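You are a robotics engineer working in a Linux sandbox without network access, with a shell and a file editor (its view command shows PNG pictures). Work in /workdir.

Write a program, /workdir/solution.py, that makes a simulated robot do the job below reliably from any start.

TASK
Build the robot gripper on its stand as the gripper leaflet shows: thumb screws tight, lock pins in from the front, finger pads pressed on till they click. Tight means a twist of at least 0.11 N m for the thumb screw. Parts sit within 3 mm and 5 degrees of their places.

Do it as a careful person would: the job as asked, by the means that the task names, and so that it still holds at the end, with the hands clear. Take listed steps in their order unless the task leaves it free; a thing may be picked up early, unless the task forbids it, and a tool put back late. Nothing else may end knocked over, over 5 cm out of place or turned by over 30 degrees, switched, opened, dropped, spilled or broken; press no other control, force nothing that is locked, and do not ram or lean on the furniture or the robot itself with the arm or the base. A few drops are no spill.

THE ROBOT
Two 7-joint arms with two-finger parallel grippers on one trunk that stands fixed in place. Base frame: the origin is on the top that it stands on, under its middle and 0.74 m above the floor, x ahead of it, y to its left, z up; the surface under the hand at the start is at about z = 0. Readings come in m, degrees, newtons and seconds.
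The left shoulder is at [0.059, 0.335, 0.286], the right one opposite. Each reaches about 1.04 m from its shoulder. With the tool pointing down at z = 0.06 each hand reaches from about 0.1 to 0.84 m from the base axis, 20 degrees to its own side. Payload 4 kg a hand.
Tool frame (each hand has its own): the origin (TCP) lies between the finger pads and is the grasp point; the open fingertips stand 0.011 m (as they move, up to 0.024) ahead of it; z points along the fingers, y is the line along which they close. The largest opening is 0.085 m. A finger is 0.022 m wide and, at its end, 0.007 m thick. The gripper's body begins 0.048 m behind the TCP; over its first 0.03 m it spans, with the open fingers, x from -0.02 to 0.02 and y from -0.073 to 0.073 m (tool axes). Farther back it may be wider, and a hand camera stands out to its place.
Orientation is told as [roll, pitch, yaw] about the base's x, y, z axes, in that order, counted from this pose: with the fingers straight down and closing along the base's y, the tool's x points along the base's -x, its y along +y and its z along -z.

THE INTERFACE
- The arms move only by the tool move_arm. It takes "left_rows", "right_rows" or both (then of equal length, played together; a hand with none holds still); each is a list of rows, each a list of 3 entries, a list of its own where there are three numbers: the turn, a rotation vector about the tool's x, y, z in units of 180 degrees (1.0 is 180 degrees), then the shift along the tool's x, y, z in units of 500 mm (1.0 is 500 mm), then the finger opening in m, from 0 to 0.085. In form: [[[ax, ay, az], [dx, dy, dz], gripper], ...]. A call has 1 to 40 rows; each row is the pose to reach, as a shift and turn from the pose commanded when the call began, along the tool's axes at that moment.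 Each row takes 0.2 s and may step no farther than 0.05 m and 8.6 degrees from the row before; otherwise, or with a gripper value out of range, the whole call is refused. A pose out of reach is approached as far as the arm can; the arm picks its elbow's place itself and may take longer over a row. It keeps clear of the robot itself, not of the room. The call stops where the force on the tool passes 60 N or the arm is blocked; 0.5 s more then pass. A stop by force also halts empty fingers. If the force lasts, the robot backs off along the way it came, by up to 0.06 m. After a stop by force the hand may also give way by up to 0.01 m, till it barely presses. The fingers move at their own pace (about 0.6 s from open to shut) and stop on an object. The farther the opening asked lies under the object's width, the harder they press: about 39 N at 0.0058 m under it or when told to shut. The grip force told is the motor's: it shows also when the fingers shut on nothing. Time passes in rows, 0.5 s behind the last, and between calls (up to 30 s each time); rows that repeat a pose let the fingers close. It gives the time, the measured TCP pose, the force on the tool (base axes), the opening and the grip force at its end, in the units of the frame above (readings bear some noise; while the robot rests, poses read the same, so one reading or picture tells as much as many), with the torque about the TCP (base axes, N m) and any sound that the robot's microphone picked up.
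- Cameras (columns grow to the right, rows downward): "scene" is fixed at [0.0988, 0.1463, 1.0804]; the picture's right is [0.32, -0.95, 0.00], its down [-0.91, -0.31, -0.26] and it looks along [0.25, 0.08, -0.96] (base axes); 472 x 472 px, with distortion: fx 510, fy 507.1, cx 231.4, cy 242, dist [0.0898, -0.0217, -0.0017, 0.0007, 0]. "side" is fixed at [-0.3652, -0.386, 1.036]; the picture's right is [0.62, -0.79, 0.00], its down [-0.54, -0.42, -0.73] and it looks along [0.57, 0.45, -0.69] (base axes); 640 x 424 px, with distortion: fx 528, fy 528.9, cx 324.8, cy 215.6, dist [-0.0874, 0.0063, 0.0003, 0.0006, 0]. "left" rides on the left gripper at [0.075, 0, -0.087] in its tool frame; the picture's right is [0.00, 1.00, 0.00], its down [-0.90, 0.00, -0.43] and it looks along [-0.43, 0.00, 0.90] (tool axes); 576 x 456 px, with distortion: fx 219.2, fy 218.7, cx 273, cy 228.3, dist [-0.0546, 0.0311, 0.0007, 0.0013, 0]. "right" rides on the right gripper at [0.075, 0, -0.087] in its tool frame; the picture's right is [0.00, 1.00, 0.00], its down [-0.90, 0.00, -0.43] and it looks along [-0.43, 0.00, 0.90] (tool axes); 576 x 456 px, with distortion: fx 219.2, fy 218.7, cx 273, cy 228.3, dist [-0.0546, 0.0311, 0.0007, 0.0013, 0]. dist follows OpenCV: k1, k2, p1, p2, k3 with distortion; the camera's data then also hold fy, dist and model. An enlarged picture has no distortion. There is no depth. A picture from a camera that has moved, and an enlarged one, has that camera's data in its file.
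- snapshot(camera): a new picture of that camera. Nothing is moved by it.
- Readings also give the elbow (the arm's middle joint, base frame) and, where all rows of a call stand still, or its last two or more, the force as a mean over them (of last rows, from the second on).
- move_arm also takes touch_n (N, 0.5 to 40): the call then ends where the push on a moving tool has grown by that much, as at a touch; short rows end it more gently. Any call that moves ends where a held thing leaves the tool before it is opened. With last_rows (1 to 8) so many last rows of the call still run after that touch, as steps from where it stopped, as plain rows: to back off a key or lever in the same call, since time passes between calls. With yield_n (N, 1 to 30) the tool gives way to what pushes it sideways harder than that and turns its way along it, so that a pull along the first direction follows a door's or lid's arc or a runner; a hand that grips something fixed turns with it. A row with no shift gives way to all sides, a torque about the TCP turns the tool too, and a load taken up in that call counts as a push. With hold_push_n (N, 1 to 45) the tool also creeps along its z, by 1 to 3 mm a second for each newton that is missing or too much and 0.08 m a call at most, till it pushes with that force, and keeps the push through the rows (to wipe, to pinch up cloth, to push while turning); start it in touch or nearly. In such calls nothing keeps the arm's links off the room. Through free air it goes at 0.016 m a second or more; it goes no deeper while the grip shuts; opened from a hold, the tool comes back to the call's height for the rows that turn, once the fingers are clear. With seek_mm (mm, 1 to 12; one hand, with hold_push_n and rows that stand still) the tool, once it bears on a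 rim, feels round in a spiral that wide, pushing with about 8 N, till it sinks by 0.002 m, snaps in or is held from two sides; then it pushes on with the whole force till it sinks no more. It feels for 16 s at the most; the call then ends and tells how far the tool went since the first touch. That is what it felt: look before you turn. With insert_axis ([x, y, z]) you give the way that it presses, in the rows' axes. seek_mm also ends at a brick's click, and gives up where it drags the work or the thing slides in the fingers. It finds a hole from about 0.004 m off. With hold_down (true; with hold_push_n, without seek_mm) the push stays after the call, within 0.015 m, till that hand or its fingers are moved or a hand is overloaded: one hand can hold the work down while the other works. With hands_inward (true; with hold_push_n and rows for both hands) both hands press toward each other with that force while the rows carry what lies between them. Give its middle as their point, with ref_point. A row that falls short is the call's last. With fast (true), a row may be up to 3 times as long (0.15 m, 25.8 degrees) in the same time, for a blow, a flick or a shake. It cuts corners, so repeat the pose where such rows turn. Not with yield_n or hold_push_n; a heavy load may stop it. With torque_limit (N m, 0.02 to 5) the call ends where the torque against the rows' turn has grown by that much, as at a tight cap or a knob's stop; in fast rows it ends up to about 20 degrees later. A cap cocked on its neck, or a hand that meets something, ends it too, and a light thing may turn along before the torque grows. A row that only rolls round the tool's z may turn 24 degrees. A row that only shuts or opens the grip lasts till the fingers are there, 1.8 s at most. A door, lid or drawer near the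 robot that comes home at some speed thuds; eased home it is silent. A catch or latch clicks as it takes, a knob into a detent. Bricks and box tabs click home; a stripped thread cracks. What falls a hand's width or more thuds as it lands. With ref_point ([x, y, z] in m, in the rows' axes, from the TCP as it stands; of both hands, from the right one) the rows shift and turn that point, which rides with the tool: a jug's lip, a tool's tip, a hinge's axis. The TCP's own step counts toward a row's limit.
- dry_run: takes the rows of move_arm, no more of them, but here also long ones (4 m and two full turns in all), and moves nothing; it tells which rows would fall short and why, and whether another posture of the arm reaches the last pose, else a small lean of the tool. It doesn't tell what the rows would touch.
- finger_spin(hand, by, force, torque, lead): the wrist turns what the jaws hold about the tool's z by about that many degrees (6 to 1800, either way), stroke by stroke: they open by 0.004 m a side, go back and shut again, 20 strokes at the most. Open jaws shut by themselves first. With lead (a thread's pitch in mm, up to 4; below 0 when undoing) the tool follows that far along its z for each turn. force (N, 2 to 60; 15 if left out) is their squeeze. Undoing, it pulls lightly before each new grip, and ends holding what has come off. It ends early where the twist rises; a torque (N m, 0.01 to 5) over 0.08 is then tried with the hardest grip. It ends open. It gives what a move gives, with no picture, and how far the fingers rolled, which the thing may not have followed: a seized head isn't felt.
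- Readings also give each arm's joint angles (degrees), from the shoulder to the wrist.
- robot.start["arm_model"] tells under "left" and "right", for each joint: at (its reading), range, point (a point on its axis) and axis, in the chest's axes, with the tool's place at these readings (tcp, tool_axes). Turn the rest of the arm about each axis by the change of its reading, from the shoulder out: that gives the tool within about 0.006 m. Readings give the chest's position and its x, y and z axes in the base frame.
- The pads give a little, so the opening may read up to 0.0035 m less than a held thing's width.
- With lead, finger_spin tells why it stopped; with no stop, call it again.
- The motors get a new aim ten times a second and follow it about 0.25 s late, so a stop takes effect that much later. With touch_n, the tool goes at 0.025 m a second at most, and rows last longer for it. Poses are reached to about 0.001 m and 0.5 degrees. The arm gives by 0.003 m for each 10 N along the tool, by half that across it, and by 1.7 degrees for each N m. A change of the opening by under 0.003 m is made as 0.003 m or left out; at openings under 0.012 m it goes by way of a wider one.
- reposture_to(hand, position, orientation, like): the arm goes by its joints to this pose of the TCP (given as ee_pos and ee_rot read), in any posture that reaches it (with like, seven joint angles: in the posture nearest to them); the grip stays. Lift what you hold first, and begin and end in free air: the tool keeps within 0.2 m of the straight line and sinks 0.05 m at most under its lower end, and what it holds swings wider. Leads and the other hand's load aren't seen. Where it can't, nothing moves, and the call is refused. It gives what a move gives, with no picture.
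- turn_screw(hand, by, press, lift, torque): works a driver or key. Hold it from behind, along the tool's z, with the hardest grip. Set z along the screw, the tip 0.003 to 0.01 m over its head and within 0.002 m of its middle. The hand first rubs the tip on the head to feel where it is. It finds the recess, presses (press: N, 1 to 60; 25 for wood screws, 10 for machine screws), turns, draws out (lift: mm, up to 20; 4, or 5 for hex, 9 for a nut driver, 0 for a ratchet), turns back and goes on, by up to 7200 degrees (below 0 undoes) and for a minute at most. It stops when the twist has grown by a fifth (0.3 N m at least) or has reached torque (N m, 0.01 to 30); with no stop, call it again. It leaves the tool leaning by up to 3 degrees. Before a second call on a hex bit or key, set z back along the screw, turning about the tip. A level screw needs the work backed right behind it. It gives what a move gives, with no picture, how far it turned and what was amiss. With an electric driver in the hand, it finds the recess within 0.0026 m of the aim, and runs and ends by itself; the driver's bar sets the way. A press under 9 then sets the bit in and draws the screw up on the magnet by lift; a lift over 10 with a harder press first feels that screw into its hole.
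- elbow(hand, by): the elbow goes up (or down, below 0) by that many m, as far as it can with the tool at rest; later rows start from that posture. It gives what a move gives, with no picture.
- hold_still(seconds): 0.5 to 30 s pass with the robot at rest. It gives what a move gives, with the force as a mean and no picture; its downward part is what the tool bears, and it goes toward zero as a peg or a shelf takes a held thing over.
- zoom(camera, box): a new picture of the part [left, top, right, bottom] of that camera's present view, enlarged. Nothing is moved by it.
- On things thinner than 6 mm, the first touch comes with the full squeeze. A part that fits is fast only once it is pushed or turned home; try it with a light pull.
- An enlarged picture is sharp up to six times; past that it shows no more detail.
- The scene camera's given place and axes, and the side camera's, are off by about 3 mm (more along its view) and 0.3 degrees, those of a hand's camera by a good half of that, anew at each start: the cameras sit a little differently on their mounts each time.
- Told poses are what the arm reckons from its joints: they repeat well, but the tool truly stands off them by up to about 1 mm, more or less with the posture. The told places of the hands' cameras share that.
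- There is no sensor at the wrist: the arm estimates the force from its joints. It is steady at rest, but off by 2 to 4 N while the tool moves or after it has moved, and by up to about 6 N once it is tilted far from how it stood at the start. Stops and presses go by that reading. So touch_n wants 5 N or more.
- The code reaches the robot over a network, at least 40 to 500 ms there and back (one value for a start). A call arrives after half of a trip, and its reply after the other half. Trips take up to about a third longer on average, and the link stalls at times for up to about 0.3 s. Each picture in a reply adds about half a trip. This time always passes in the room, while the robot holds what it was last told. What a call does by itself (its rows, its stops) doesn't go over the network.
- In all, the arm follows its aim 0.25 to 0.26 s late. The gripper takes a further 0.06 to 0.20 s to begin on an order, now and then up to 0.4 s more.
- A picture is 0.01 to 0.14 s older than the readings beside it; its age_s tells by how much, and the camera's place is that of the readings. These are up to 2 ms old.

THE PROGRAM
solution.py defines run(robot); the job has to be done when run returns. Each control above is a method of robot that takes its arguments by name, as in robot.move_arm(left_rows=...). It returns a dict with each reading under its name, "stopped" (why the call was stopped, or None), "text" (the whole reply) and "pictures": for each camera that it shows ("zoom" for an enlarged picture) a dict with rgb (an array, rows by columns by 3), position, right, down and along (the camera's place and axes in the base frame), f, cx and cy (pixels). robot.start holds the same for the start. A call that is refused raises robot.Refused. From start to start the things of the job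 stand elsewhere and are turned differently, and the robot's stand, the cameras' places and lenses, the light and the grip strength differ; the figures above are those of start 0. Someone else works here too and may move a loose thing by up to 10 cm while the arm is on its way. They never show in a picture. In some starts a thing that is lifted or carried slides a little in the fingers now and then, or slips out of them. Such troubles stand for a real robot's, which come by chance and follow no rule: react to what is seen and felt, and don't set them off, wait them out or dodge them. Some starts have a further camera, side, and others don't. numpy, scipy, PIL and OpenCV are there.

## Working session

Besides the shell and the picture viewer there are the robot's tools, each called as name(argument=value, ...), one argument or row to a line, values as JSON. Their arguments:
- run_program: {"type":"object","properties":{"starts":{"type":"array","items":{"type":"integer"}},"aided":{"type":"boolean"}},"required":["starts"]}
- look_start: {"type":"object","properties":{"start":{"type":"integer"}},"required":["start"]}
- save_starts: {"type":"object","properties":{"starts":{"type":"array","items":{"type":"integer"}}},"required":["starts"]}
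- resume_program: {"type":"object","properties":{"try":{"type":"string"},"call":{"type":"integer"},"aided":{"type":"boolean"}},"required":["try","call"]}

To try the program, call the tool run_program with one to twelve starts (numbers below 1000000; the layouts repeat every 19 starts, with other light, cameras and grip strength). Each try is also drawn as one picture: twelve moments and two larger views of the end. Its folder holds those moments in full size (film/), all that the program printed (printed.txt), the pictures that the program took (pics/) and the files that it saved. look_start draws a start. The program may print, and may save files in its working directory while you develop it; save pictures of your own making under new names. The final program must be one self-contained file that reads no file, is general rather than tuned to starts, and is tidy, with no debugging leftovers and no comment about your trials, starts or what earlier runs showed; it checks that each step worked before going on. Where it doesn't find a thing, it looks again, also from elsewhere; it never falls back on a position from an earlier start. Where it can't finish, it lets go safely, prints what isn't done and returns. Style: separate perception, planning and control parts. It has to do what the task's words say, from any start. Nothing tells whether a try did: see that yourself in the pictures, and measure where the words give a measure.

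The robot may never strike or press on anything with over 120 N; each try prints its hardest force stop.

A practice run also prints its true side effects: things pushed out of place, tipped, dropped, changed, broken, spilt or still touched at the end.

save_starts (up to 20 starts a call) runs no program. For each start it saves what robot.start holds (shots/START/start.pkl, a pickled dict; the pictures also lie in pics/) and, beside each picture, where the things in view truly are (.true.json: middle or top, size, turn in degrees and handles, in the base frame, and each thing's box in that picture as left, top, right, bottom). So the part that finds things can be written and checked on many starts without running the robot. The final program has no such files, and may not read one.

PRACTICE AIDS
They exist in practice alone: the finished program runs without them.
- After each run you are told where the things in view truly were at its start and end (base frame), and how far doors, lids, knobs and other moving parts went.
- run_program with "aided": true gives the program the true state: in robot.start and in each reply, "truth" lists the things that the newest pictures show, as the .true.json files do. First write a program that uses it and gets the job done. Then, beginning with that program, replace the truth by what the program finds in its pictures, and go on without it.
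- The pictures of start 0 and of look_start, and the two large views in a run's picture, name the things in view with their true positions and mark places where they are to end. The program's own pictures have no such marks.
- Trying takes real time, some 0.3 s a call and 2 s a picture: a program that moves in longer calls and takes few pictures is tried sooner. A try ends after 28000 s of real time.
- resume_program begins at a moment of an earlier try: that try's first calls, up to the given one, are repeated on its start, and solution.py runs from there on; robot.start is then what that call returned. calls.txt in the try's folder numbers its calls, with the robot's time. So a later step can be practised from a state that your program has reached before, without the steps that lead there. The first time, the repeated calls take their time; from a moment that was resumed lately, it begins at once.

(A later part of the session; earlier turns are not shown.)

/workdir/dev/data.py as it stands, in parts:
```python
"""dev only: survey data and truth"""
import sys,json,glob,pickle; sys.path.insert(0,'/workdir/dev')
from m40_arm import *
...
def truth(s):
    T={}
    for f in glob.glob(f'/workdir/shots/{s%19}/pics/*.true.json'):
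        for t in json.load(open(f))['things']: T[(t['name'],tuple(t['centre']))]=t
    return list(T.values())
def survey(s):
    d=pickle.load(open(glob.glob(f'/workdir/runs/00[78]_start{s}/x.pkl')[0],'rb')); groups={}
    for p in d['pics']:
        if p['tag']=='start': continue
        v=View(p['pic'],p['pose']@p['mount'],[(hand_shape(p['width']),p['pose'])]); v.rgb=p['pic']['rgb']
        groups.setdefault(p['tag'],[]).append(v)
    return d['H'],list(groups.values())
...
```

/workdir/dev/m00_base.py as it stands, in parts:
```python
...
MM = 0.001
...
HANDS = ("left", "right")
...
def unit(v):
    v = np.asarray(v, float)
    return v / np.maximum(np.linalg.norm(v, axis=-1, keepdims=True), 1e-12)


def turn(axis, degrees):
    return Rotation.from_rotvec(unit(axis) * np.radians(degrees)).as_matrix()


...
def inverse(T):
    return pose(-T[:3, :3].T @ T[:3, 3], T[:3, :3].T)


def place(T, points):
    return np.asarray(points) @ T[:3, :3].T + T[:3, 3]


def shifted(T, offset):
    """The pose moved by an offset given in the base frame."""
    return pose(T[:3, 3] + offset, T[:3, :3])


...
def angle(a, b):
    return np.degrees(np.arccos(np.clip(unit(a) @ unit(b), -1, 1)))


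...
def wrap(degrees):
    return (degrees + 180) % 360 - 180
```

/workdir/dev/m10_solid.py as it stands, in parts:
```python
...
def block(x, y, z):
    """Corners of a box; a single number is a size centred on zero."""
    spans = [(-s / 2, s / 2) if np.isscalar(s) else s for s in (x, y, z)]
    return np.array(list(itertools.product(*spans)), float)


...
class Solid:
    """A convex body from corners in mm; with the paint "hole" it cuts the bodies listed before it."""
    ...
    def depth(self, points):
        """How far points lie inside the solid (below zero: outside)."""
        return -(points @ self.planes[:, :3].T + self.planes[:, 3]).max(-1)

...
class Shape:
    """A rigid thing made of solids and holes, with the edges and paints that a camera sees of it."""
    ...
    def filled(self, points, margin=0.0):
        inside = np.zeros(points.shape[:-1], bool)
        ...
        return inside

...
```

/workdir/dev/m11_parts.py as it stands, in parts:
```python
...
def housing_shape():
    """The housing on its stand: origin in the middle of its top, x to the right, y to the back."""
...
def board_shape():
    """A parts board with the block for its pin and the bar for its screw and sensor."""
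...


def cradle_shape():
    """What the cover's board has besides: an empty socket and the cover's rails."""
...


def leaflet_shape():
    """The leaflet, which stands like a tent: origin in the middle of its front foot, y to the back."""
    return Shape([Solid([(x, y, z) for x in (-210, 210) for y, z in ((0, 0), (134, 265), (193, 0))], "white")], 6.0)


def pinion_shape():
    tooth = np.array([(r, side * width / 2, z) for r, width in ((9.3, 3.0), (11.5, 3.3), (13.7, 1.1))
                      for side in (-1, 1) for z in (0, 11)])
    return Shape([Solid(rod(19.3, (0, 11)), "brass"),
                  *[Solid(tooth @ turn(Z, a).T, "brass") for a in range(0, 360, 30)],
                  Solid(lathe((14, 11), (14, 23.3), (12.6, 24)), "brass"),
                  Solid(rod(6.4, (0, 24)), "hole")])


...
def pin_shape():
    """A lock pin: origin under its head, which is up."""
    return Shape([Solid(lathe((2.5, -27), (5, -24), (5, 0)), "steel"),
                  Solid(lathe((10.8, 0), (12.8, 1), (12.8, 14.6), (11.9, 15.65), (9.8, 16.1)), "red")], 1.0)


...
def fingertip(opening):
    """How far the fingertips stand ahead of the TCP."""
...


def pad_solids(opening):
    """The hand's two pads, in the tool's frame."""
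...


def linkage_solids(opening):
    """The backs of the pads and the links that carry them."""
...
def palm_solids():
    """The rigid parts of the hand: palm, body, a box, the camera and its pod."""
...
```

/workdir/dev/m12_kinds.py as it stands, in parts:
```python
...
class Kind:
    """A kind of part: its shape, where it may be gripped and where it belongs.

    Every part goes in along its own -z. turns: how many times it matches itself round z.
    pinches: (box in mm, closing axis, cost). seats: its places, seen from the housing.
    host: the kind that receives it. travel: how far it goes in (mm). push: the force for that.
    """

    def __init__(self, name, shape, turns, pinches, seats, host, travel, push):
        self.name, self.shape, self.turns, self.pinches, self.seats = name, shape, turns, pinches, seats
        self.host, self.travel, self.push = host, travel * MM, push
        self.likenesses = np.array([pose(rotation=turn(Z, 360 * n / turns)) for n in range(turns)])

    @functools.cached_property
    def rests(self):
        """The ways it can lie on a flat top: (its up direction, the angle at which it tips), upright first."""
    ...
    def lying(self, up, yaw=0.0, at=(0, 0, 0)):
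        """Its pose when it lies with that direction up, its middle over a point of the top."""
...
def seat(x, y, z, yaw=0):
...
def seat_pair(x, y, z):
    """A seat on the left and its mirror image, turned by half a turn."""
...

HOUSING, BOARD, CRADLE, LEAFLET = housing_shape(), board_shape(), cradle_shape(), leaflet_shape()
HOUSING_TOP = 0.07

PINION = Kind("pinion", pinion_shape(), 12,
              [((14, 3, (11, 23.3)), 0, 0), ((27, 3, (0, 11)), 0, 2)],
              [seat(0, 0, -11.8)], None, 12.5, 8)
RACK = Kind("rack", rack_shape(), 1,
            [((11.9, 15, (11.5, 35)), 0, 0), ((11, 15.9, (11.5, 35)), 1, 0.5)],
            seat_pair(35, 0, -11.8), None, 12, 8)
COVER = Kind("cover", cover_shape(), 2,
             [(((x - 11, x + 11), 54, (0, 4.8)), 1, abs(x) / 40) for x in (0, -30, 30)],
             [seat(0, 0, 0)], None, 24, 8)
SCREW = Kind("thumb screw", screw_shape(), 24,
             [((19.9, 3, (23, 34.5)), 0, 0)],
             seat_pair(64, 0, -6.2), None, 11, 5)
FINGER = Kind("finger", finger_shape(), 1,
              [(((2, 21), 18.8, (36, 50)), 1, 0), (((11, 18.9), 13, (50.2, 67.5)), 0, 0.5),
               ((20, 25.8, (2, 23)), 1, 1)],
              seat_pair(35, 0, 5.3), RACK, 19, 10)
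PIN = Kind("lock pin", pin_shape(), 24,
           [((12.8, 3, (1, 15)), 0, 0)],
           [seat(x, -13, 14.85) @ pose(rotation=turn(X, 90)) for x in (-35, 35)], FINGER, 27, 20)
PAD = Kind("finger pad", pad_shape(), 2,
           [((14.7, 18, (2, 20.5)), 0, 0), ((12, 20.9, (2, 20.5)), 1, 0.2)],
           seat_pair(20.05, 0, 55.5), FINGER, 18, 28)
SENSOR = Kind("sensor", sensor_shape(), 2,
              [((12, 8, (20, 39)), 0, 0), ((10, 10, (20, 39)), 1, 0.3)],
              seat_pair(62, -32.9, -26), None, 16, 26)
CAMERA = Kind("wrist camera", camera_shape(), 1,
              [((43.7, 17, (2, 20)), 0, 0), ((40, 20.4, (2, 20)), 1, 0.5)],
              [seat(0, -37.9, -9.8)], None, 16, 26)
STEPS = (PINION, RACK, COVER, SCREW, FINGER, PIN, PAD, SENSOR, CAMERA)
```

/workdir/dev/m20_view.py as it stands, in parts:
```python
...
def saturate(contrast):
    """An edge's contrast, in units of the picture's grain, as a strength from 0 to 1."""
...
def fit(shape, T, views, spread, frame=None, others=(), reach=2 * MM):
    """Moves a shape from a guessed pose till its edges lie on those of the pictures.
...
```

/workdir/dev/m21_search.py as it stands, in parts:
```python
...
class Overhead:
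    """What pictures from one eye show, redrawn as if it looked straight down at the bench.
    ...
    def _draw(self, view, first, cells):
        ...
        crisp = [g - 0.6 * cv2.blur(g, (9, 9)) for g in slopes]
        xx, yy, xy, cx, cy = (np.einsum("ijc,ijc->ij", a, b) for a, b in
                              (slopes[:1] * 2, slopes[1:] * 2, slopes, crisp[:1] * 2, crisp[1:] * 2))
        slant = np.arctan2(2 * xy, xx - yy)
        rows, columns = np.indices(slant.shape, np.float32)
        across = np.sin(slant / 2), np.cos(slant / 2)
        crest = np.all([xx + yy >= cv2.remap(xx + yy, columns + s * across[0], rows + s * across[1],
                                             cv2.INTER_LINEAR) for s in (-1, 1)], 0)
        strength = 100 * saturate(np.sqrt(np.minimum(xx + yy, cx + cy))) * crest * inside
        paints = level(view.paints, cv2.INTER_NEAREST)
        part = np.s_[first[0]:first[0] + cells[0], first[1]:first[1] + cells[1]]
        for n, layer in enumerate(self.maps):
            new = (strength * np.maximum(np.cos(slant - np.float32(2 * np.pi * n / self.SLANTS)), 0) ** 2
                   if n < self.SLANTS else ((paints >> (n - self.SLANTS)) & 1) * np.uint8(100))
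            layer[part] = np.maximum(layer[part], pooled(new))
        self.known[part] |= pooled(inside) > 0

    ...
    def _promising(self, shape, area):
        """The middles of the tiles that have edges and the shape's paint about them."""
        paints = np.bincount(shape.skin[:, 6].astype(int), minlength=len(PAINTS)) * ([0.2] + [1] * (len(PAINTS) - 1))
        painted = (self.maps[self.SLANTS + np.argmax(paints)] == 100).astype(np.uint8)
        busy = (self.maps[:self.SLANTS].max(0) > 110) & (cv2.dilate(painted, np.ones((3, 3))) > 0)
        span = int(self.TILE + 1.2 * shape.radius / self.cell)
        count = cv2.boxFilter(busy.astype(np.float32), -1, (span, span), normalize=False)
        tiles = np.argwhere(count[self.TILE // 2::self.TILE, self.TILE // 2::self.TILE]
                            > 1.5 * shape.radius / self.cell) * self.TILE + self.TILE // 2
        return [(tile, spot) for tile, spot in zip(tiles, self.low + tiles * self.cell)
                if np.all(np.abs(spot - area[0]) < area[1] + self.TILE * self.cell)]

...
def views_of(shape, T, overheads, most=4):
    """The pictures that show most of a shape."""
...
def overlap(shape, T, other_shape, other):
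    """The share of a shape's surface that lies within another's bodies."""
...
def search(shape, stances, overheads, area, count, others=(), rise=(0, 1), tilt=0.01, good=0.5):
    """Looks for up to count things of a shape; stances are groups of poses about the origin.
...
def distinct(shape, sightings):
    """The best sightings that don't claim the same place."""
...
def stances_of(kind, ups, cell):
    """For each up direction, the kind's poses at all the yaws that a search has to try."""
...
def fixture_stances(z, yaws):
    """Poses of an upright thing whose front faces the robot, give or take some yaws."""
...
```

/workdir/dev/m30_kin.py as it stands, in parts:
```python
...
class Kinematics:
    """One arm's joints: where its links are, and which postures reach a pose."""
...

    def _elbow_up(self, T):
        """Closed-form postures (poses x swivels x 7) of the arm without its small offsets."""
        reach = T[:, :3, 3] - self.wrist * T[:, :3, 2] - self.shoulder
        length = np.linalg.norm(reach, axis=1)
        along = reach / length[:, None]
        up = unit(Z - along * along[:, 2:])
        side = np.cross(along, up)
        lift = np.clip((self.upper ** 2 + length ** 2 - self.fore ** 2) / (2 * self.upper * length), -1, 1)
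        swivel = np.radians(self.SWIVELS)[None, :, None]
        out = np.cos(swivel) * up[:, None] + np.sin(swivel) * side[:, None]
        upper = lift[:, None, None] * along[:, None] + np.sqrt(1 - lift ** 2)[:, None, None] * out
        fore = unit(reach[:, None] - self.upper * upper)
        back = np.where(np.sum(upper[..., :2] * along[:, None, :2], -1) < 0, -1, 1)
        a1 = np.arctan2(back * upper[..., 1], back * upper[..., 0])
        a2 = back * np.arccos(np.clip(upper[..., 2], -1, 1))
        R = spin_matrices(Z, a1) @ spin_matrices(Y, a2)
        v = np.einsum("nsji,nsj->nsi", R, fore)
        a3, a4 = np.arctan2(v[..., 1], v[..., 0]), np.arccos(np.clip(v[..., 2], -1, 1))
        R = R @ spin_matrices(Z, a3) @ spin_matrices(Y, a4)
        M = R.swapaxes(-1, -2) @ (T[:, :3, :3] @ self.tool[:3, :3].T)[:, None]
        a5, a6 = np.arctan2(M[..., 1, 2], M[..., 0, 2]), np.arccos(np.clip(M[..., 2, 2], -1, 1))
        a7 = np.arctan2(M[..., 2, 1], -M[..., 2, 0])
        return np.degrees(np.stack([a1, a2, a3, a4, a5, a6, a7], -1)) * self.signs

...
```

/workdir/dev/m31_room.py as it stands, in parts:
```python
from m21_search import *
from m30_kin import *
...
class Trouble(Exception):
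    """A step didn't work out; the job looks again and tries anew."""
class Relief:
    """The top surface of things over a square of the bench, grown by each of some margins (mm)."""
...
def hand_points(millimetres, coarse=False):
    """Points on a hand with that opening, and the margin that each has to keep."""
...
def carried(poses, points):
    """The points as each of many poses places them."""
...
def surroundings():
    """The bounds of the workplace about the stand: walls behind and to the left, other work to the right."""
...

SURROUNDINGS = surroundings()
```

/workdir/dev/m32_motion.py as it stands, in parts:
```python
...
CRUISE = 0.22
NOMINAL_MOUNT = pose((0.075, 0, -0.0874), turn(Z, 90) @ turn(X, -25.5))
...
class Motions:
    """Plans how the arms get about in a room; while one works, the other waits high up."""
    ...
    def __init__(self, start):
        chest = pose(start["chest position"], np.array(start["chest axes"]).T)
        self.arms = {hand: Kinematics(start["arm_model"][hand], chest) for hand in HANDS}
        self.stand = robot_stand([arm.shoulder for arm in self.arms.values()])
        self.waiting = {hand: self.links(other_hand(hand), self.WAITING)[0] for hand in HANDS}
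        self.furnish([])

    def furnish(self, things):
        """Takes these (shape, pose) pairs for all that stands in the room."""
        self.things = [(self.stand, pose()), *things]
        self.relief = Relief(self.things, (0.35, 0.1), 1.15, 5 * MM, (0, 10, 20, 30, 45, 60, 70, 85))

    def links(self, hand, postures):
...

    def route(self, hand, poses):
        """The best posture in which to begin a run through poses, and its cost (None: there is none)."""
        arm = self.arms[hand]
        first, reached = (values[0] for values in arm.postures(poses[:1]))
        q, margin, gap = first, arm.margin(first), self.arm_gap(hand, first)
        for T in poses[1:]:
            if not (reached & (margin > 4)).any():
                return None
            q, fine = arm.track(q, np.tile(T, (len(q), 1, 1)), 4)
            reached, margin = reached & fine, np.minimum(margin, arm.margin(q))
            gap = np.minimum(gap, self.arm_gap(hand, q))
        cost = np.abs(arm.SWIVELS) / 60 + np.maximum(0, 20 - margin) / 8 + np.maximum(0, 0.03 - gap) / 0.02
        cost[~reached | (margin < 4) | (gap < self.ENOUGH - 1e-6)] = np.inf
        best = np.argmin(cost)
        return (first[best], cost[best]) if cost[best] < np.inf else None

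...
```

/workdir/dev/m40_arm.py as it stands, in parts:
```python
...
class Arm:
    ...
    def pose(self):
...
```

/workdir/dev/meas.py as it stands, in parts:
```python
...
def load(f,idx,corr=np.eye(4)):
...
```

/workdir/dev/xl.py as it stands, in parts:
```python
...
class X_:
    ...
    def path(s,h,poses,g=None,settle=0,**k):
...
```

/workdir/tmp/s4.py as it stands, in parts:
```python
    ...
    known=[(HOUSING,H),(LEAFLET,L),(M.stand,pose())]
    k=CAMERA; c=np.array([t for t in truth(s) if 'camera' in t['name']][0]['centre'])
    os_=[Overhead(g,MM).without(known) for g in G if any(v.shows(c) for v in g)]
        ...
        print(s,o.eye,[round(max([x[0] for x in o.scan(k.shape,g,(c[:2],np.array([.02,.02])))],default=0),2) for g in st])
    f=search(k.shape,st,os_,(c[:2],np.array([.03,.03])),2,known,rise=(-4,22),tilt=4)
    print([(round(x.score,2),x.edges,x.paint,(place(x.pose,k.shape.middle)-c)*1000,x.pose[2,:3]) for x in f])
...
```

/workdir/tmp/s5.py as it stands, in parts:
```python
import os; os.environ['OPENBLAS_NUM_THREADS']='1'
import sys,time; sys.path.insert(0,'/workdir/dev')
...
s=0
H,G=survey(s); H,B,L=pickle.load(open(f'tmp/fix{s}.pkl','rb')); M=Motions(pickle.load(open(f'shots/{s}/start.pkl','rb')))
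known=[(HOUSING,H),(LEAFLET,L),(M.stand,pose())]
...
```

View /workdir/tmp/a.png

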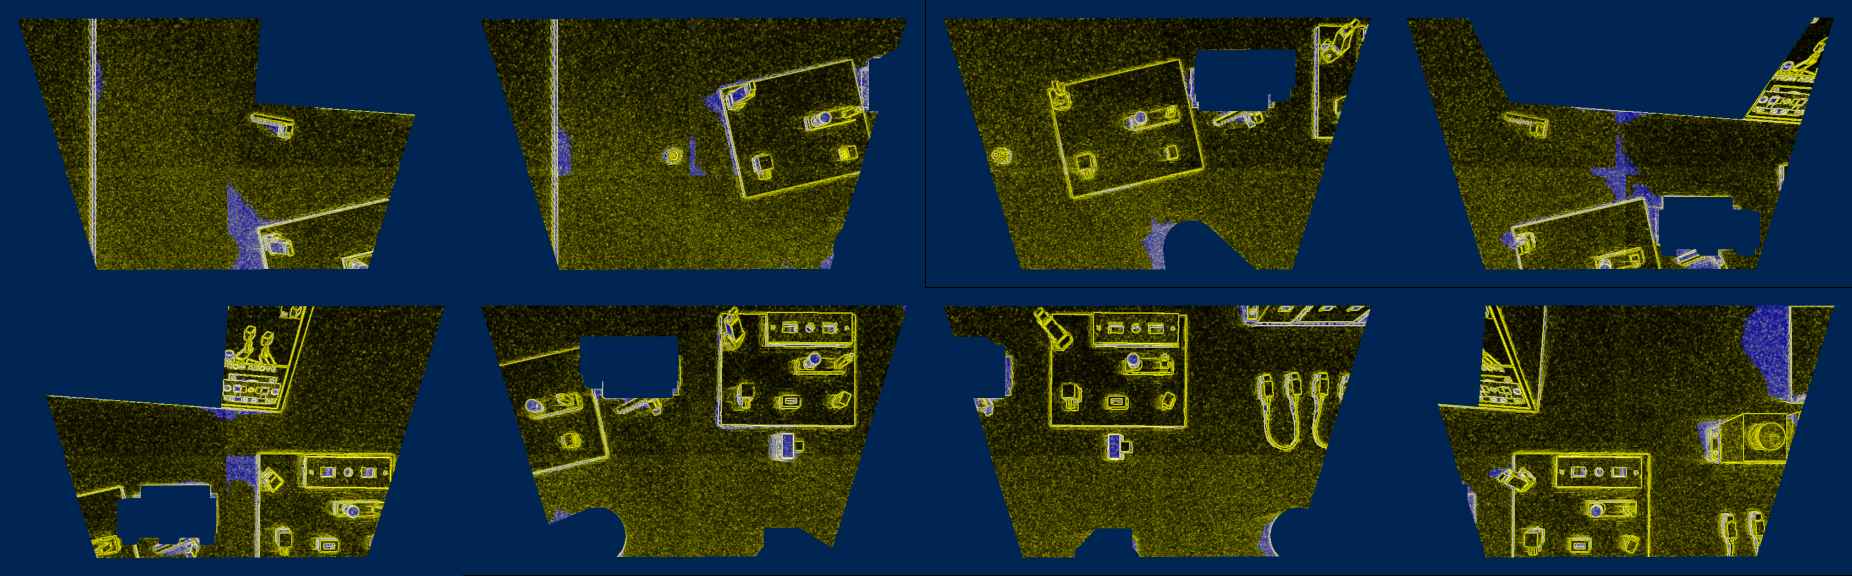

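```bash
cd /workdir; python - <<'EOF'
s=open('dev/m11_parts.py').read()
a=s.index('def leaflet_shape():'); b=s.index('def pinion_shape')
s=s[:a]+'''def leaflet_shape(*profile):
    """The leaflet, or a part of it, from its side's corners: origin in the middle of its front foot."""
    return Shape([Solid([(x, y, z) for x in (-210, 210) for y, z in profile], "white")], 6.0)


'''+s[b:]
open('dev/m11_parts.py','w').write(s)
s=open('dev/m12_kinds.py').read()
s=s.replace('''HOUSING, BOARD, CRADLE, LEAFLET = housing_shape(), board_shape(), cradle_shape(), leaflet_shape()
''','''HOUSING, BOARD, CRADLE = housing_shape(), board_shape(), cradle_shape()
HOLDERS = Shape(BOARD.pieces[1:])
LEAFLET = leaflet_shape((0, 0), (134, 265), (193, 0))
LOWEST_PANELS = leaflet_shape((0, 0), (45.5, 90), (46.5, 90), (1, 0))
''')
s+='''HOLDER_SEATS = {PIN: seat(-79, -58, 26) @ pose(rotation=turn(X, 90)), SCREW: seat(30, 4, 9.5),
                SENSOR: seat(82, 4, 8), COVER: seat(30, 68, 16)}
'''
open('dev/m12_kinds.py','w').write(s)
s=open('dev/m21_search.py').read()
s=s.replace("saturate(np.sqrt(np.minimum(xx + yy, cx + cy)))","saturate(0.75 * np.sqrt(np.minimum(xx + yy, cx + cy)))")
s=s.replace("max(0) > 110)","max(0) > 115)")
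open('dev/m21_search.py','w').write(s)
EOF
cat > dev/m22_scene.py <<'EOF'
from m21_search import *
# ---8<---
SURE, LIKELY = 0.6, 0.4


class Part:
    """One part; it is fitted once it sits in its seat."""

    def __init__(self, kind, T):
        self.kind, self.pose, self.fitted = kind, T, False

    @property
    def middle(self):
        return place(self.pose, self.kind.shape.middle)


class Scene:
    """All that has been found on the bench."""

    def __init__(self, robot_stand):
        self.robot_stand, self.housing, self.leaflet, self.boards, self.parts = robot_stand, None, None, [], []

    def things(self, without=(), board=BOARD):
        """(shape, pose) pairs of all that is known, but for some parts."""
        fixed = [(self.robot_stand, pose()), (HOUSING, self.housing), (LEAFLET, self.leaflet),
                 *[(board, T) for T in self.boards], *[(CRADLE, T) for T in self.boards[:1]]]
        return ([(shape, T) for shape, T in fixed if T is not None]
                + [(part.kind.shape, part.pose) for part in self.parts if part not in without])

    def near(self, point, reach, without=()):
        return [(shape, T) for shape, T in self.things(without)
                if np.linalg.norm(place(T, shape.middle) - point) < reach + shape.radius]

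    @property
    def area(self):
        """The part of the bench that belongs to this job: middle and half size."""
        return self.housing[:2, 3] + [0, 0.04], np.array([0.38, 0.55])

    def missing(self, kind):
        return len(kind.seats) - sum(part.kind is kind for part in self.parts)

    def find_housing(self, overheads):
        found = search(HOUSING, fixture_stances(HOUSING_TOP, range(-30, 31, 3)), overheads,
                       (np.array([0.35, 0.1]), np.array([0.35, 0.7])), 1, self.things())
        if found and found[0].score > 0.5:
            self.housing = found[0].pose

    def find_fixtures(self, overheads):
        """Measures the housing better and looks for the boards and the leaflet, if they aren't known yet."""
        self.housing = fit(HOUSING, self.housing, views_of(HOUSING, self.housing, overheads, 8),
                           (2, 2, 0.2, 0.02, 0.02, 1)).pose
        if len(self.boards) < 2:
            found = search(BOARD, fixture_stances(0, range(-46, 47, 2)), overheads, self.area,
                           2 - len(self.boards), self.things())
            self.boards = sorted(self.boards + [s.pose for s in found if s.score > LIKELY], key=lambda T: T[1, 3])
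        if self.leaflet is None:
            behind = self.housing[:2, 3] + [0.22, 0], np.array([0.16, 0.3])
            found = search(LOWEST_PANELS, fixture_stances(0, range(-30, 31)), overheads, behind, 3, self.things())
            self.leaflet = found[0].pose if found and found[0].score > LIKELY else None

    def _add(self, kind, sightings, least):
        for s in sorted(sightings, key=lambda s: -s.score):
            free = all(overlap(kind.shape, s.pose, part.kind.shape, part.pose) < 0.15 for part in self.parts)
            if s.score > least and free and self.missing(kind):
                self.parts.append(Part(kind, s.pose))

    def find_in_holders(self, overheads):
        for (kind, held_at), board in itertools.product(HOLDER_SEATS.items(), self.boards):
            guess = board @ held_at
            views = views_of(kind.shape, guess, overheads)
            if views and self.missing(kind):
                self._add(kind, [fit(kind.shape, guess, views, (1.5, 1.5, 0.5, 1, 1, 1), None,
                                     self.near(guess[:3, 3], 0.05), 1.5 * MM)], 0.45)

    def find_loose(self, kind, overheads, area, rise=(-4, 22)):
        """Adds the kind's parts that are seen for sure, the steadiest ways to lie first; gives the doubtful finds."""
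        ups = [up for up, tips in kind.rests if tips > 30 or (up[2] > 0.99 and tips > 10)]
        rare = [up for up, _ in kind.rests if not any(up is usual for usual in ups)]
        doubtful = []
        for group in (ups[:1], ups[1:], rare) if kind is not CAMERA else (ups, rare):
            if group and self.missing(kind):
                found = search(kind.shape, stances_of(kind, group, overheads[0].cell), overheads, area,
                               self.missing(kind) + 1, self.things(board=HOLDERS), rise, 4)
                self._add(kind, found, SURE)
                doubtful += [s for s in found if s.score <= SURE]
        return distinct(kind.shape, doubtful)
EOF
sed -i 's/^from m21_search import \*/from m22_scene import */' dev/m31_room.py
cat > tmp/s2.py <<'EOF'
import os; os.environ['OPENBLAS_NUM_THREADS']='1'
import sys,time; sys.path.insert(0,'/workdir/dev')
from data import *
import m22_scene
clock=time.process_time
NAMES={PINION:'pinion',RACK:'rack',COVER:'cover',SCREW:'screw',FINGER:'gripper finger',PIN:'lock pin',PAD:'pad',SENSOR:'sensor',CAMERA:'camera'}
add=Scene._add
def _add(self,kind,ss,least):
    n=len(self.parts); add(self,kind,ss,least)
    for p in self.parts[n:]: p.score=[x.score for x in ss if x.pose is p.pose][0]
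    self.rej.setdefault(kind,[]).extend(round(x.score,2) for x in ss if not any(p.pose is x.pose for p in self.parts))
Scene._add=_add
for s in map(int,sys.argv[1:]):
    H,G=survey(s); tr=truth(s); t0=t=clock()
    sc=Scene(Motions(pickle.load(open(f'shots/{s}/start.pkl','rb'))).stand); sc.housing=H; sc.rej={}
    sc.find_fixtures([Overhead(g,3*MM) for g in G]); out=f'L{s} fix {clock()-t:.0f}s boards {len(sc.boards)}'
    lt=[x for x in tr if 'leaflet' in x['name']]
    out+=' leaflet '+('none' if sc.leaflet is None else str(((place(sc.leaflet,[0,0.0965,0])-(lt[0]['centre'] if lt else 0))[:2]*1000).round()))
    fine=[Overhead(g,1*MM) for g in G]; sc.find_in_holders(fine)
    for k in (COVER,PAD,SENSOR,PIN,PINION,CAMERA,FINGER,RACK,SCREW):
        t=clock(); sc.find_loose(k,fine,sc.area); out+=f'\n   {k.name[-6:]} {clock()-t:.0f}s'
        for p in sc.parts:
            if p.kind is k:
                tt=min([y for y in tr if NAMES[k] in y['name']],key=lambda y:np.linalg.norm(p.middle-y['centre'])); d=np.linalg.norm(p.middle-tt['centre'])*1000; e=angle(p.pose[:3,2],Z)-tt['tilt']
                out+=f" {p.score:.2f}"+(f"!d{d:.0f}" if d>3 else '')+(f"!t{e:.0f}" if abs(e)>4 else '')+(f"(y{p.pose[2,1]:.0f})" if k is CAMERA else '')
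        out+=(' MISSING' if sc.missing(k) else '')+f" <{max(sc.rej.get(k,[]),default=0)}"
    print(out.replace('\n  ',' |'),f'total {clock()-t0:.0f}',flush=True)
    pickle.dump((sc.housing,sc.leaflet,sc.boards,[(STEPS.index(p.kind),p.pose) for p in sc.parts]),open(f'tmp/scene{s}.pkl','wb'))
EOF
python tmp/s2.py 0 2 4 6 8 10 12 14 16 18 > tmp/o1.txt 2>&1 & python tmp/s2.py 1 3 5 7 9 11 13 15 17 > tmp/o2.txt 2>&1; wait; cat tmp/o1.txt tmp/o2.txt | sed 's/np.float64//g;s/array//g'
```

```text
Still running in the background as job /tmp/bash_jobs.1000/e26e2429110e (pid 2547).
```

```bash
cd /workdir; cat > dev/m33_grasp.py <<'EOF'
from m32_motion import *
# ---8<---
class Grips:
    """All the ways to hold a kind of part: the tool's poses in the part's frame, widths and costs."""

    def __init__(self, kind):
        rows = [row for pinch in kind.pinches for row in self._round(kind, *pinch)]
        self.tools, self.widths, self.costs = (np.array(column) for column in zip(*rows))

    @staticmethod
    def _round(kind, box, axis, cost):
        corners = block(*box) * MM
        low, high, closing = corners.min(0), corners.max(0), np.eye(3)[axis]
        middle, width = (low + high) / 2, (high - low)[axis]
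        face = (np.random.default_rng(0).random((600, 3)) - 0.5) * (high - low) * (1 - closing)
        hand = linkage_solids(width) + palm_solids()[:1]
        for lean in range(0, 181 if kind.turns % 2 == 0 else 360, 15):
            forward = turn(closing, lean) @ (X if axis == 2 else -Z)
            R = np.c_[np.cross(closing, forward), closing, forward]
            across, ahead = face @ R[:, 0], face @ forward
            for short, aside in itertools.product(np.array([-1.5, 1, 3.5, 6, 9, 13]) * MM,
                                                  np.array([0, 3, -3, 6, -6, 10, -10, 15, -15]) * MM):
                tip = ahead.max() - short
                touched = (np.abs(across - aside) < 10.5 * MM) & (ahead < tip - 0.5 * MM) & (ahead > tip - 28 * MM)
                if touched.mean() < 0.15:
                    continue
                span = np.hypot(np.ptp(across[touched]), np.ptp(ahead[touched]))
                off_centre = np.hypot(across[touched].mean() - aside, min(0, tip - ahead[touched].mean() - 6 * MM))
                T = pose(middle + R @ [aside, 0, tip - fingertip(width)], R)
                skin = place(inverse(T), kind.shape.skin[:, :3])
                if span > 6 * MM and all(solid.depth(skin).max() < -2.5 * MM for solid in hand) \
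                        and all(solid.depth(skin).max() < 0.5 * MM for solid in pad_solids(width)) \
                        and Grips._can_enter(skin, width):
                    total = cost + 0.25 * max(0.0, 13 - span / MM) + 0.15 * off_centre / MM + 0.8 * (1 - touched.mean())
                    yield from ((T @ pose(rotation=turn(Z, flip)), width, total) for flip in (0, 180))

    @staticmethod
    def _can_enter(skin, width):
        """Whether open fingers get past all of the part that lies behind their tips."""
        behind = skin[(skin[:, 2] < fingertip(width)) & (np.abs(skin[:, 0]) < 12 * MM)]
        return np.abs(behind[:, 1]).max(initial=0) < width / 2 + 2 * MM


grips_of = functools.cache(Grips)


class Visit:
    """A hand's call at a part's place: it comes empty and leaves with the part, or the other way round.

    way holds the offsets by which the part leaves that place.
    """

    BACK = 0.06

    def __init__(self, hand, part_pose, grip, width, opening, way):
        self.hand, self.part_pose, self.grip, self.width = hand, part_pose, grip, width
        self.opening, self.way, self.posture = opening, way, None

    @property
    def tool(self):
        return self.part_pose @ self.grip

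    def empty_path(self):
        back = self.tool @ pose((0, 0, -self.BACK))
        return [back, cruising(back)]

    def loaded_path(self):
        out = [shifted(self.tool, offset) for offset in self.way]
        return [*out, cruising(out[-1])]

    def path(self, taking):
        poses = [*self.empty_path()[::-1], self.tool, *self.loaded_path()]
        return poses if taking else poses[::-1]


def cruising(T):
    return shifted(T, Z * max(0.0, CRUISE - T[2, 3]))


class Site:
    """What it costs each hand to take or leave a part at a pose, by grip and likeness of the pose."""

    STEEPEST = 62
    MARGINS = (0, 1, 2, 3, 5, 8, 12)

    def __init__(self, kind, T, relief, way, spare, motions=None, chosen=slice(None)):
        self.grips, self.way, self.spare, self.motions = grips_of(kind), np.array(way), spare, motions
        self.poses = T @ kind.likenesses
        tools = self.poses @ self.grips.tools[:, None]
        tilt = np.degrees(np.arccos(np.clip(-tools[..., 2, 2], -1, 1)))
        sight = np.degrees(np.arccos(np.clip(tools[..., 2, :3] @ unit(NOMINAL_MOUNT[:3, 3]), -1, 1)))
        cost = np.full(tilt.shape, np.inf)
        cost[chosen] = np.where(tilt < self.STEEPEST, (tilt / 30) ** 2 + np.maximum(0, sight - 55) / 15, np.inf)[chosen]
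        for width in np.unique(self.grips.widths):
            some = np.isfinite(cost) & (self.grips.widths == width)[:, None]
            cost[some] += self._crowding(relief, tools[some], width)
        self.cost = {hand: cost.copy() for hand in HANDS}
        for hand in HANDS if motions else ():
            self.cost[hand][np.isfinite(cost)] += motions.strain(hand, tools[np.isfinite(cost)])

    def _crowding(self, relief, tools, width):
        wide, gap = width + self.spare, np.full(len(tools), 0.005)
        checks = ([(wide, True, 0, 0), (wide, False, 0, 0), (width, False, 0, 0)]
                  + [(wide, False, back, 0) for back in (0.012, 0.03, Visit.BACK)]
                  + [(width, False, 0, offset * share) for offset in self.way for share in (0.5, 1)])
        for opening, coarse, back, offset in checks:
            points, margins = hand_points(round(opening / MM), coarse)
            for batch in np.array_split(np.flatnonzero(gap >= 0), len(tools) // 200 + 1):
                gaps = relief.gap(carried(tools[batch], points - back * Z) + offset) - margins
                gap[batch] = np.minimum(gap[batch], gaps.min(1, initial=1) + 1e-6)
        return np.where(gap < 0, np.inf, np.interp(gap / MM, (0, 1, 2, 3, 5), (5, 1.8, 0.8, 0.3, 0)))

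    def by_grip(self, hand):
        return self.cost[hand].min(1)

    def visit(self, hand, n, taking):
        """The cheapest visit with a grip, if the arm can follow it; if not, that one is struck off."""
        likeness, width = np.argmin(self.cost[hand][n]), self.grips.widths[n]
        visit = Visit(hand, self.poses[likeness], self.grips.tools[n], width, width + self.spare, self.way)
        route = self.motions.route(hand, visit.path(taking)) if np.isfinite(self.cost[hand][n, likeness]) else None
        if route is None:
            same = np.abs(self.grips.tools[:, :3, :3] - visit.grip[:3, :3]).max((1, 2)) < 1e-6
            self.cost[hand][same, likeness] = np.inf
            return None
        visit.posture = route[0]
        return visit


class Transfers:
    """Plans how a part gets to its seat: straight there, or by way of the bench to be gripped anew."""

    TAKING, LEAVING, DETOUR, HAND_CHANGE = 0.011, 0.007, 8.0, 0.4

    def __init__(self, motions, scene):
        self.motions, self.scene = motions, scene

    def _relief(self, point, part):
        return Relief(self.scene.near(point, 0.25, [part]), point, 0.22, MM, Site.MARGINS)

    def way_out(self, part):
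        """How a part gets free: along its axis out of a holder, else upward, else sideways first."""
        kind, others = part.kind, self.scene.near(part.middle, part.kind.shape.radius + 0.05, [part])
        for board in self.scene.boards if kind in HOLDER_SEATS else ():
            holder = board @ HOLDER_SEATS[kind]
            if np.linalg.norm(holder[:3, 3] - part.pose[:3, 3]) < 0.006 and angle(holder[:3, 2], part.pose[:3, 2]) < 15:
                return [holder[:3, 2] * (0.032 if kind is PIN else 0.02)]
        skin = place(part.pose, kind.shape.skin[:, :3])

        def touches(way):
            steps = np.vstack([np.linspace(a, b, 13)[1:] for a, b in itertools.pairwise([0 * Z, *way, way[-1] + 0.06 * Z])])
            points = skin + steps[:, None]
            return sum(shape.filled(place(inverse(T), points), -0.7 * MM).sum() for shape, T in others)

        upward = [0.02 * Z]
        if not touches(upward):
            return upward
        sideways = [[0.003 * Z, 0.003 * Z + turn(Z, yaw) @ X * length]
                    for length in (0.012, 0.03) for yaw in range(0, 360, 30)]
        return min([upward, *sideways], key=touches)

    def free_spots(self, count):
        """Bare places on the bench, roomy ones near the stand first."""
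        middle, half = self.scene.area
        spots = np.mgrid[-1:1:40j, -1:1:56j].reshape(2, -1).T * (half - 0.07) + middle
        room = np.max([r * (self.motions.relief.gap(np.c_[spots, np.full(len(spots), r + MM)]) >= r - 1e-6)
                       for r in (0.045, 0.06, 0.07, 0.085)], 0)
        near_arm = np.min([np.linalg.norm(spots - arm.shoulder[:2], axis=1) for arm in self.motions.arms.values()], 0)
        cost = np.linalg.norm(spots - middle, axis=1) - 8 * room + 3 * np.abs(np.clip(near_arm, 0.36, 0.55) - near_arm)
        cost[room == 0] = np.inf
        for _ in range(count):
            best = np.argmin(cost)
            if np.isfinite(cost[best]):
                yield np.r_[spots[best], 0]
            cost[np.linalg.norm(spots - spots[best], axis=1) < 0.1] = np.inf

    @staticmethod
    @functools.cache
    def _on_bare_bench(kind):
        """For each steady way to lie, its up direction and the cost of each grip there."""
        bare = Relief([], (0, 0), 0.01, MM, Site.MARGINS)
        return [(up, Site(kind, kind.lying(up), bare, [0.02 * Z], Transfers.TAKING).by_grip(HANDS[0]) + 30 / tips)
                for up, tips in kind.rests if tips > 10]

    def _detours(self, kind, at_seat):
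        """For each steady way to lie: its up direction, each grip's cost of going by it, and of going on from it."""
        own, bench, to_go = grips_of(kind).costs, self._on_bare_bench(kind), at_seat
        for _ in range(3):
            onward = [own + costs + to_go for _, costs in bench]
            by_way = [costs + self.DETOUR + ahead.min() for (_, costs), ahead in zip(bench, onward)]
            to_go = np.min([at_seat, *by_way], 0)
        return [(up, there, ahead) for (up, _), there, ahead in zip(bench, by_way, onward)]

    def _set_down(self, part, hand, n, up, onward):
        """A visit that lays the part on the bench such that one of the best next grips can take it."""
        chosen = np.r_[n, np.flatnonzero(onward < onward.min() + 1.0)[:12]]
        options = []
        for spot in self.free_spots(4):
            relief = self._relief(spot, part)
            for yaw in range(0, 360, 30):
                site = Site(part.kind, part.kind.lying(up, yaw, spot), relief, [0.02 * Z], self.TAKING, self.motions, chosen)
                ahead, other, m = min(((site.by_grip(h) + onward)[m], h, m) for h in HANDS for m in chosen[1:])
                options.append((site.by_grip(hand)[n] + ahead + self.HAND_CHANGE * (other != hand), site, other, m))
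        for cost, site, other, m in sorted(options, key=lambda option: option[0])[:12]:
            leaving = site.visit(hand, n, False) if np.isfinite(cost) else None
            if leaving and site.visit(other, m, True):
                return leaving
        return None

    def seat_site(self, part, goal, chosen=slice(None)):
        kind = part.kind
        return Site(kind, goal @ pose((0, 0, kind.falls)), self._relief(goal[:3, 3], part),
                    [goal[:3, 2] * (kind.travel + 0.006)], self.LEAVING, self.motions, chosen)

    def plan(self, part, goal, hand_in_use, shunned=()):
        """The next leg of a part's way: a visit to take it, one to leave it, and whether that is at its goal.

        shunned are poses of the tool that have failed to take it.
        """
        kind, grips = part.kind, grips_of(part.kind)
        self.motions.furnish(self.scene)
        start = Site(kind, part.pose, self._relief(part.middle, part), self.way_out(part), self.TAKING, self.motions)
        for T, hand in itertools.product(shunned, HANDS):
            start.cost[hand] += 3 * (np.abs(start.poses @ grips.tools[:, None] - T)[..., :3, :].max((2, 3)) < 0.05)
        end = self.seat_site(part, goal)
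        for _ in range(80):
            detours = self._detours(kind, np.min([end.by_grip(hand) for hand in HANDS], 0))
            ends = {hand: np.array([end.by_grip(hand), *[there for _, there, _ in detours]]) for hand in HANDS}
            totals = np.array([grips.costs + start.by_grip(hand) + ends[hand] + self.HAND_CHANGE * (hand != hand_in_use)
                               for hand in HANDS])
            h, choice, n = np.unravel_index(np.argmin(totals), totals.shape)
            if np.isinf(totals[h, choice, n]):
                break
            taking = start.visit(HANDS[h], n, True)
            if taking is None:
                continue
            if choice == 0:
                leaving = end.visit(HANDS[h], n, False)
            else:
                leaving = self._set_down(part, HANDS[h], n, *detours[choice - 1][::2])
                if leaving is None:
                    start.cost[HANDS[h]][np.abs(grips.tools - taking.grip)[:, :3, :3].max((1, 2)) < 1e-6] = np.inf
            if leaving:
                return taking, leaving, choice == 0
        raise Trouble(f"no way found to move the {kind.name}")
EOF
python - <<'EOF'
s=open('/workdir/dev/m32_motion.py').read()
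s=s.replace('''        self.furnish([])

    def furnish(self, things):
        """Takes these (shape, pose) pairs for all that stands in the room."""
        self.things = [(self.stand, pose()), *things]
        self.relief = Relief(self.things, (0.35, 0.1), 1.15, 5 * MM, (0, 10, 20, 30, 45, 60, 70, 85))
''','''        self.furnish(Scene(self.stand))

    def furnish(self, scene, without=()):
        """Takes in what stands in the room; where the leaflet or the parts aren't known, it keeps off their places."""
        things = scene.things(without)
        if scene.housing is not None:
            about = pose(scene.housing[:3, 3] * [1, 1, 0])
            things += [(SURROUNDINGS, about)] + [(LEAFLET_ZONE, about)] * (scene.leaflet is None)
        self.relief = Relief(things, (0.35, 0.1), 1.15, 5 * MM, (0, 10, 20, 30, 45, 60, 70, 85))
''')
s=s.replace('''    def route(self, hand, poses):''','''    def strain(self, hand, tools):
        """A quick guess at the cost of the arm's posture for each pose of the tool."""
        arm = self.arms[hand]
        margin = arm.margin(wrap(arm.elbow_up(tools)))
        return np.where(margin < 4, np.inf, self._posture_cost(margin)).min(1, initial=np.inf)

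    @staticmethod
    def _posture_cost(margin):
        return np.abs(Kinematics.SWIVELS) / 60 + np.maximum(0, 20 - margin) / 8

    def route(self, hand, poses):''')
s=s.replace("cost = np.abs(arm.SWIVELS) / 60 + np.maximum(0, 20 - margin) / 8 + np","cost = self._posture_cost(margin) + np")
s=s.replace("where the leaflet or the parts aren't known, it keeps off their places","until the leaflet is found, the arms keep off where it may be")
open('/workdir/dev/m32_motion.py','w').write(s)
s=open('/workdir/dev/m30_kin.py').read().replace('_elbow_up','elbow_up'); open('/workdir/dev/m30_kin.py','w').write(s)
s=open('/workdir/dev/m31_room.py').read()
s=s.replace("SURROUNDINGS = surroundings()",'SURROUNDINGS = surroundings()\nLEAFLET_ZONE = Shape([Solid(block((130, 400), 760, (0, 270)), "white")])'); open('/workdir/dev/m31_room.py','w').write(s)
s=open('/workdir/dev/m12_kinds.py').read()
s=s.replace("host, travel, push):","host, travel, push, falls=0):").replace("self.host, self.travel, self.push = host, travel * MM, push","self.host, self.travel, self.push, self.falls = host, travel * MM, push, falls * MM")
s=s.replace("push: the force for that.\n","push: the force for that.\n    falls: the last bit of that way (mm), which it may go by its weight.\n")
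s=s.replace("[seat(0, 0, 0)], None, 24, 8)","[seat(0, 0, 0)], None, 24, 8, 3)")
s=s.replace("((40, 20.4, (2, 20)), 1, 0.5)],","((40, 20.4, (2, 20)), 1, 0.5),\n               ((17.9, (1.5, 8.5), (-15, -1)), 0, 1.5), *[((x, 17, (0, 21.9)), 2, 2) for x in ((-21, -10), (10, 21))]],")
s=s.replace("seat_pair(64, 0, -6.2), None, 11, 5)","seat_pair(64, 0, -6.2), None, 11, 5, 5)")
open('/workdir/dev/m12_kinds.py','w').write(s)
EOF
cat tmp/o1.txt tmp/o2.txt
```

```text
L0 fix 11s boards 2 leaflet [652. 279.] | cover 0s 0.88 <0 | er pad 1s 0.91 0.89 <0 | sensor 0s 0.81 0.77 <0 | ck pin 0s 0.81 0.69 <0 | pinion 1s 0.81 <0 | camera 13s 0.81(y1) <0.33 | finger 15s 0.79 0.77 <0.41 | rack 18s 0.78 0.76 <0.41 |  screw 0s 0.89 0.88 <0 total 63
L2 fix 12s boards 2 leaflet [3. 6.] | cover 0s 0.85 <0 | er pad 2s 0.88 0.85 <0 | sensor 0s 0.72 0.67 <0 | ck pin 0s 0.74 0.68 <0 | pinion 1s 0.73 <0 | camera 14s 0.86(y1) <0.31 | finger 15s 0.73 0.71 <0.39 | rack 16s 0.81 0.73 <0.28 |  screw 0s 0.83 0.78 <0 total 63
L4 fix 10s boards 2 leaflet [599. 248.] | cover 0s 0.89 <0 | er pad 2s 0.91 0.88 <0 | sensor 0s 0.66 0.78 <0 | ck pin 0s 0.74 0.76 <0 | pinion 1s 0.68 <0 | camera 15s 0.84(y1) <0.33 | finger 13s 0.78 0.76 <0.5 | rack 16s 0.80 0.77 <0.42 |  screw 10s 0.89 0.79 <0.5 total 70
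L6 fix 8s boards 2 leaflet [-2. 10.] | cover 0s 0.88 <0 | er pad 1s 0.86 0.85 <0 | sensor 0s 0.66 0.77 <0 | ck pin 0s 0.53 0.69 <0 | pinion 1s 0.75 <0 | camera 13s 0.88(y1) <0.28 | finger 17s 0.74 0.70 <0.47 | rack 16s 0.79 0.70 <0.36 |  screw 0s 0.83 0.83 <0 total 59
L8 fix 13s boards 2 leaflet [633. 173.] | cover 0s 0.90 <0 | er pad 2s 0.90 0.90 <0 | sensor 0s 0.78 0.77 <0 | ck pin 0s 0.76 0.76 <0 | pinion 1s 0.73 <0 | camera 16s 0.80(y1) <0.21 | finger 17s 0.75 0.73 <0.48 | rack 17s 0.83 0.75 <0.37 |  screw 2s 0.86 0.84 <0.36 total 71
L10 fix 9s boards 2 leaflet [ 2. 23.] | cover 0s 0.88 <0 | er pad 1s 0.89 0.89 <0 | sensor 0s 0.71 0.76 <0 | ck pin 0s 0.79 0.73 <0 | pinion 6s MISSING <0.46 | camera 13s 0.75(y1) <0.31 | finger 15s 0.77 0.76 <0.46 | rack 15s 0.76!t4 0.68 <0.52 |  screw 0s 0.88 0.84 <0 total 63
L12 fix 12s boards 2 leaflet [652. 317.] | cover 0s 0.91 <0 | er pad 1s 0.90 0.89!d3 <0 | sensor 0s 0.72 0.79 <0 | ck pin 0s 0.73 0.69!d3 <0 | pinion 1s 0.76!d3 <0 | camera 14s 0.81(y1) <0.26 | finger 13s 0.81 0.77!d4 <0.52 | rack 17s 0.78 0.73 <0.42 |  screw 0s 0.93 0.86!d4 <0 total 62
L14 fix 10s boards 2 leaflet [0. 4.] | cover 0s 0.86 <0 | er pad 1s 0.90 0.87 <0 | sensor 0s 0.79 0.77 <0 | ck pin 0s 0.79 0.78 <0 | pinion 1s 0.74!d4 <0 | camera 11s 0.81!d3(y1) <0.29 | finger 14s 0.82 0.80 <0.54 | rack 19s 0.84 0.78 <0.34 |  screw 0s 0.90 0.85 <0 total 61
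L16 fix 8s boards 2 leaflet [-0.  7.] | cover 0s 0.86 <0 | er pad 2s 0.89 0.83 <0 | sensor 0s 0.77 0.75 <0 | ck pin 0s 0.66 0.73 <0 | pinion 1s 0.78 <0 | camera 11s 0.84!d4(y1) <0.25 | finger 16s 0.77 0.75 <0.47 | rack 19s 0.81 0.72!t6 <0.45 |  screw 2s 0.84 0.61!d22!t180 <0.48 total 63
L18 fix 8s boards 2 leaflet [1. 6.] | cover 0s 0.88 <0 | er pad 2s 0.89 0.88 <0 | sensor 0s 0.71 0.78 <0 | ck pin 0s 0.74 0.82 <0 | pinion 1s 0.76 <0.27 | camera 15s 0.80!d3(y1) <0.26 | finger 15s 0.80 0.77 <0.48 | rack 18s 0.82 0.82 <0.46 |  screw 0s 0.84 0.86 <0 total 63
L1 fix 11s boards 2 leaflet [566. 283.] | cover 0s 0.89 <0 | er pad 1s 0.88 0.88 <0.57 | sensor 0s 0.68 0.75 <0 | ck pin 0s 0.74 0.77 <0 | pinion 1s 0.69 <0 | camera 13s 0.82(y1) <0.5 | finger 15s 0.76!d3 0.74 <0.5 | rack 24s 0.77 0.65 <0.43 |  screw 0s 0.90 0.88 <0 total 70
L3 fix 13s boards 2 leaflet [633. 125.] | cover 0s 0.82 <0 | er pad 1s 0.86 0.84 <0 | sensor 0s 0.67 0.76 <0 | ck pin 0s 0.70 0.75 <0 | pinion 1s 0.65!d4 <0.17 | camera 14s 0.80(y1) <0.23 | finger 16s 0.74 0.73 <0.44 | rack 17s 0.79 0.79 <0.41 |  screw 0s 0.82 0.80 <0 total 66
L5 fix 9s boards 2 leaflet [583. -53.] | cover 0s 0.84 <0 | er pad 2s 0.90 0.84 <0 | sensor 0s 0.74 0.78 <0 | ck pin 0s 0.79 0.78 <0 | pinion 1s 0.76 <0 | camera 12s 0.77(y1) <0.3 | finger 13s 0.77 0.74 <0.5 | rack 14s 0.84 0.76 <0.37 |  screw 10s 0.88 0.77 <0.47 total 64
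L7 fix 9s boards 2 leaflet [636.  44.] | cover 0s 0.90 <0 | er pad 2s 0.91 0.87 <0.21 | sensor 0s 0.84 0.76 <0 | ck pin 0s 0.80 0.76 <0 | pinion 1s 0.70 <0.21 | camera 15s 0.88!d3(y1) <0.3 | finger 17s 0.77 0.77 <0.47 | rack 22s 0.85 0.78!d3!t4 <0.42 |  screw 0s 0.91 0.85 <0 total 69
L9 fix 11s boards 2 leaflet [2. 4.] | cover 0s 0.89 <0 | er pad 1s 0.90 0.90 <0.16 | sensor 0s 0.76 0.79 <0 | ck pin 0s 0.74 0.77 <0 | pinion 1s 0.74 <0 | camera 11s 0.87(y1) <0.25 | finger 13s 0.79 0.75 <0.48 | rack 15s 0.81 0.80 <0.47 |  screw 0s 0.89 0.84 <0 total 56
L11 fix 9s boards 2 leaflet [ 1. 10.] | cover 0s 0.84 <0 | er pad 2s 0.88 0.84 <0 | sensor 0s 0.76 0.74 <0 | ck pin 0s 0.78 0.74 <0 | pinion 1s 0.68 <0 | camera 13s 0.82(y1) <0.2 | finger 17s 0.75 0.74 <0.45 | rack 20s 0.76 0.75 <0.47 |  screw 0s 0.84 0.84 <0 total 65
L13 fix 10s boards 2 leaflet [640. 242.] | cover 0s 0.89 <0 | er pad 2s 0.90 0.90 <0 | sensor 0s 0.77 0.80 <0 | ck pin 0s 0.79 0.78 <0 | pinion 7s MISSING <0.47 | camera 13s 0.88(y1) <0.35 | finger 15s 0.79 0.77 <0.43 | rack 19s 0.72 0.70 <0.34 |  screw 0s 0.86 0.82 <0 total 69
L15 fix 9s boards 2 leaflet [68. 13.] | cover 0s 0.88 <0 | er pad 2s 0.91 0.89 <0.19 | sensor 0s 0.77 0.77 <0 | ck pin 0s 0.81 0.76 <0 | pinion 1s 0.68 <0 | camera 17s 0.81(y1) <0.43 | finger 18s 0.76 0.72 <0.52 | rack 21s 0.84 0.78 <0.5 |  screw 0s 0.89 0.85 <0 total 73
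L17 fix 10s boards 2 leaflet [638. 251.] | cover 0s 0.90 <0 | er pad 2s 0.89 0.86 <0 | sensor 0s 0.78 0.75 <0 | ck pin 0s 0.78 0.75 <0 | pinion 1s 0.67 <0 | camera 14s 0.87(y1) <0.23 | finger 14s 0.71!d4 0.69 <0.55 | rack 14s 0.82 0.70 <0.55 |  screw 11s 0.88 0.81 <0.55 total 68
```

```bash
cd /workdir; sed -e 's/k=CAMERA/k=PINION/' -e "s/'camera' in/'pinion' in/" -e 's/np.array(\[.03,.03\])),2/np.array([.03,.03])),3/' tmp/s4.py > tmp/s4b.py; python tmp/s4b.py 10 13 | sed 's/np.float64//g;s/array//g'
```

```text
Traceback (most recent call last):
  File "/workdir/tmp/s4b.py", line 6, in <module>
    H,G=survey(s); H,B,L=pickle.load(open(f'tmp/fix{s}.pkl','rb')); M=Motions(pickle.load(open(f'shots/{s}/start.pkl','rb')))
                                     ~~~~^^^^^^^^^^^^^^^^^^^^^^^^
FileNotFoundError: [Errno 2] No such file or directory: 'tmp/fix10.pkl'
```

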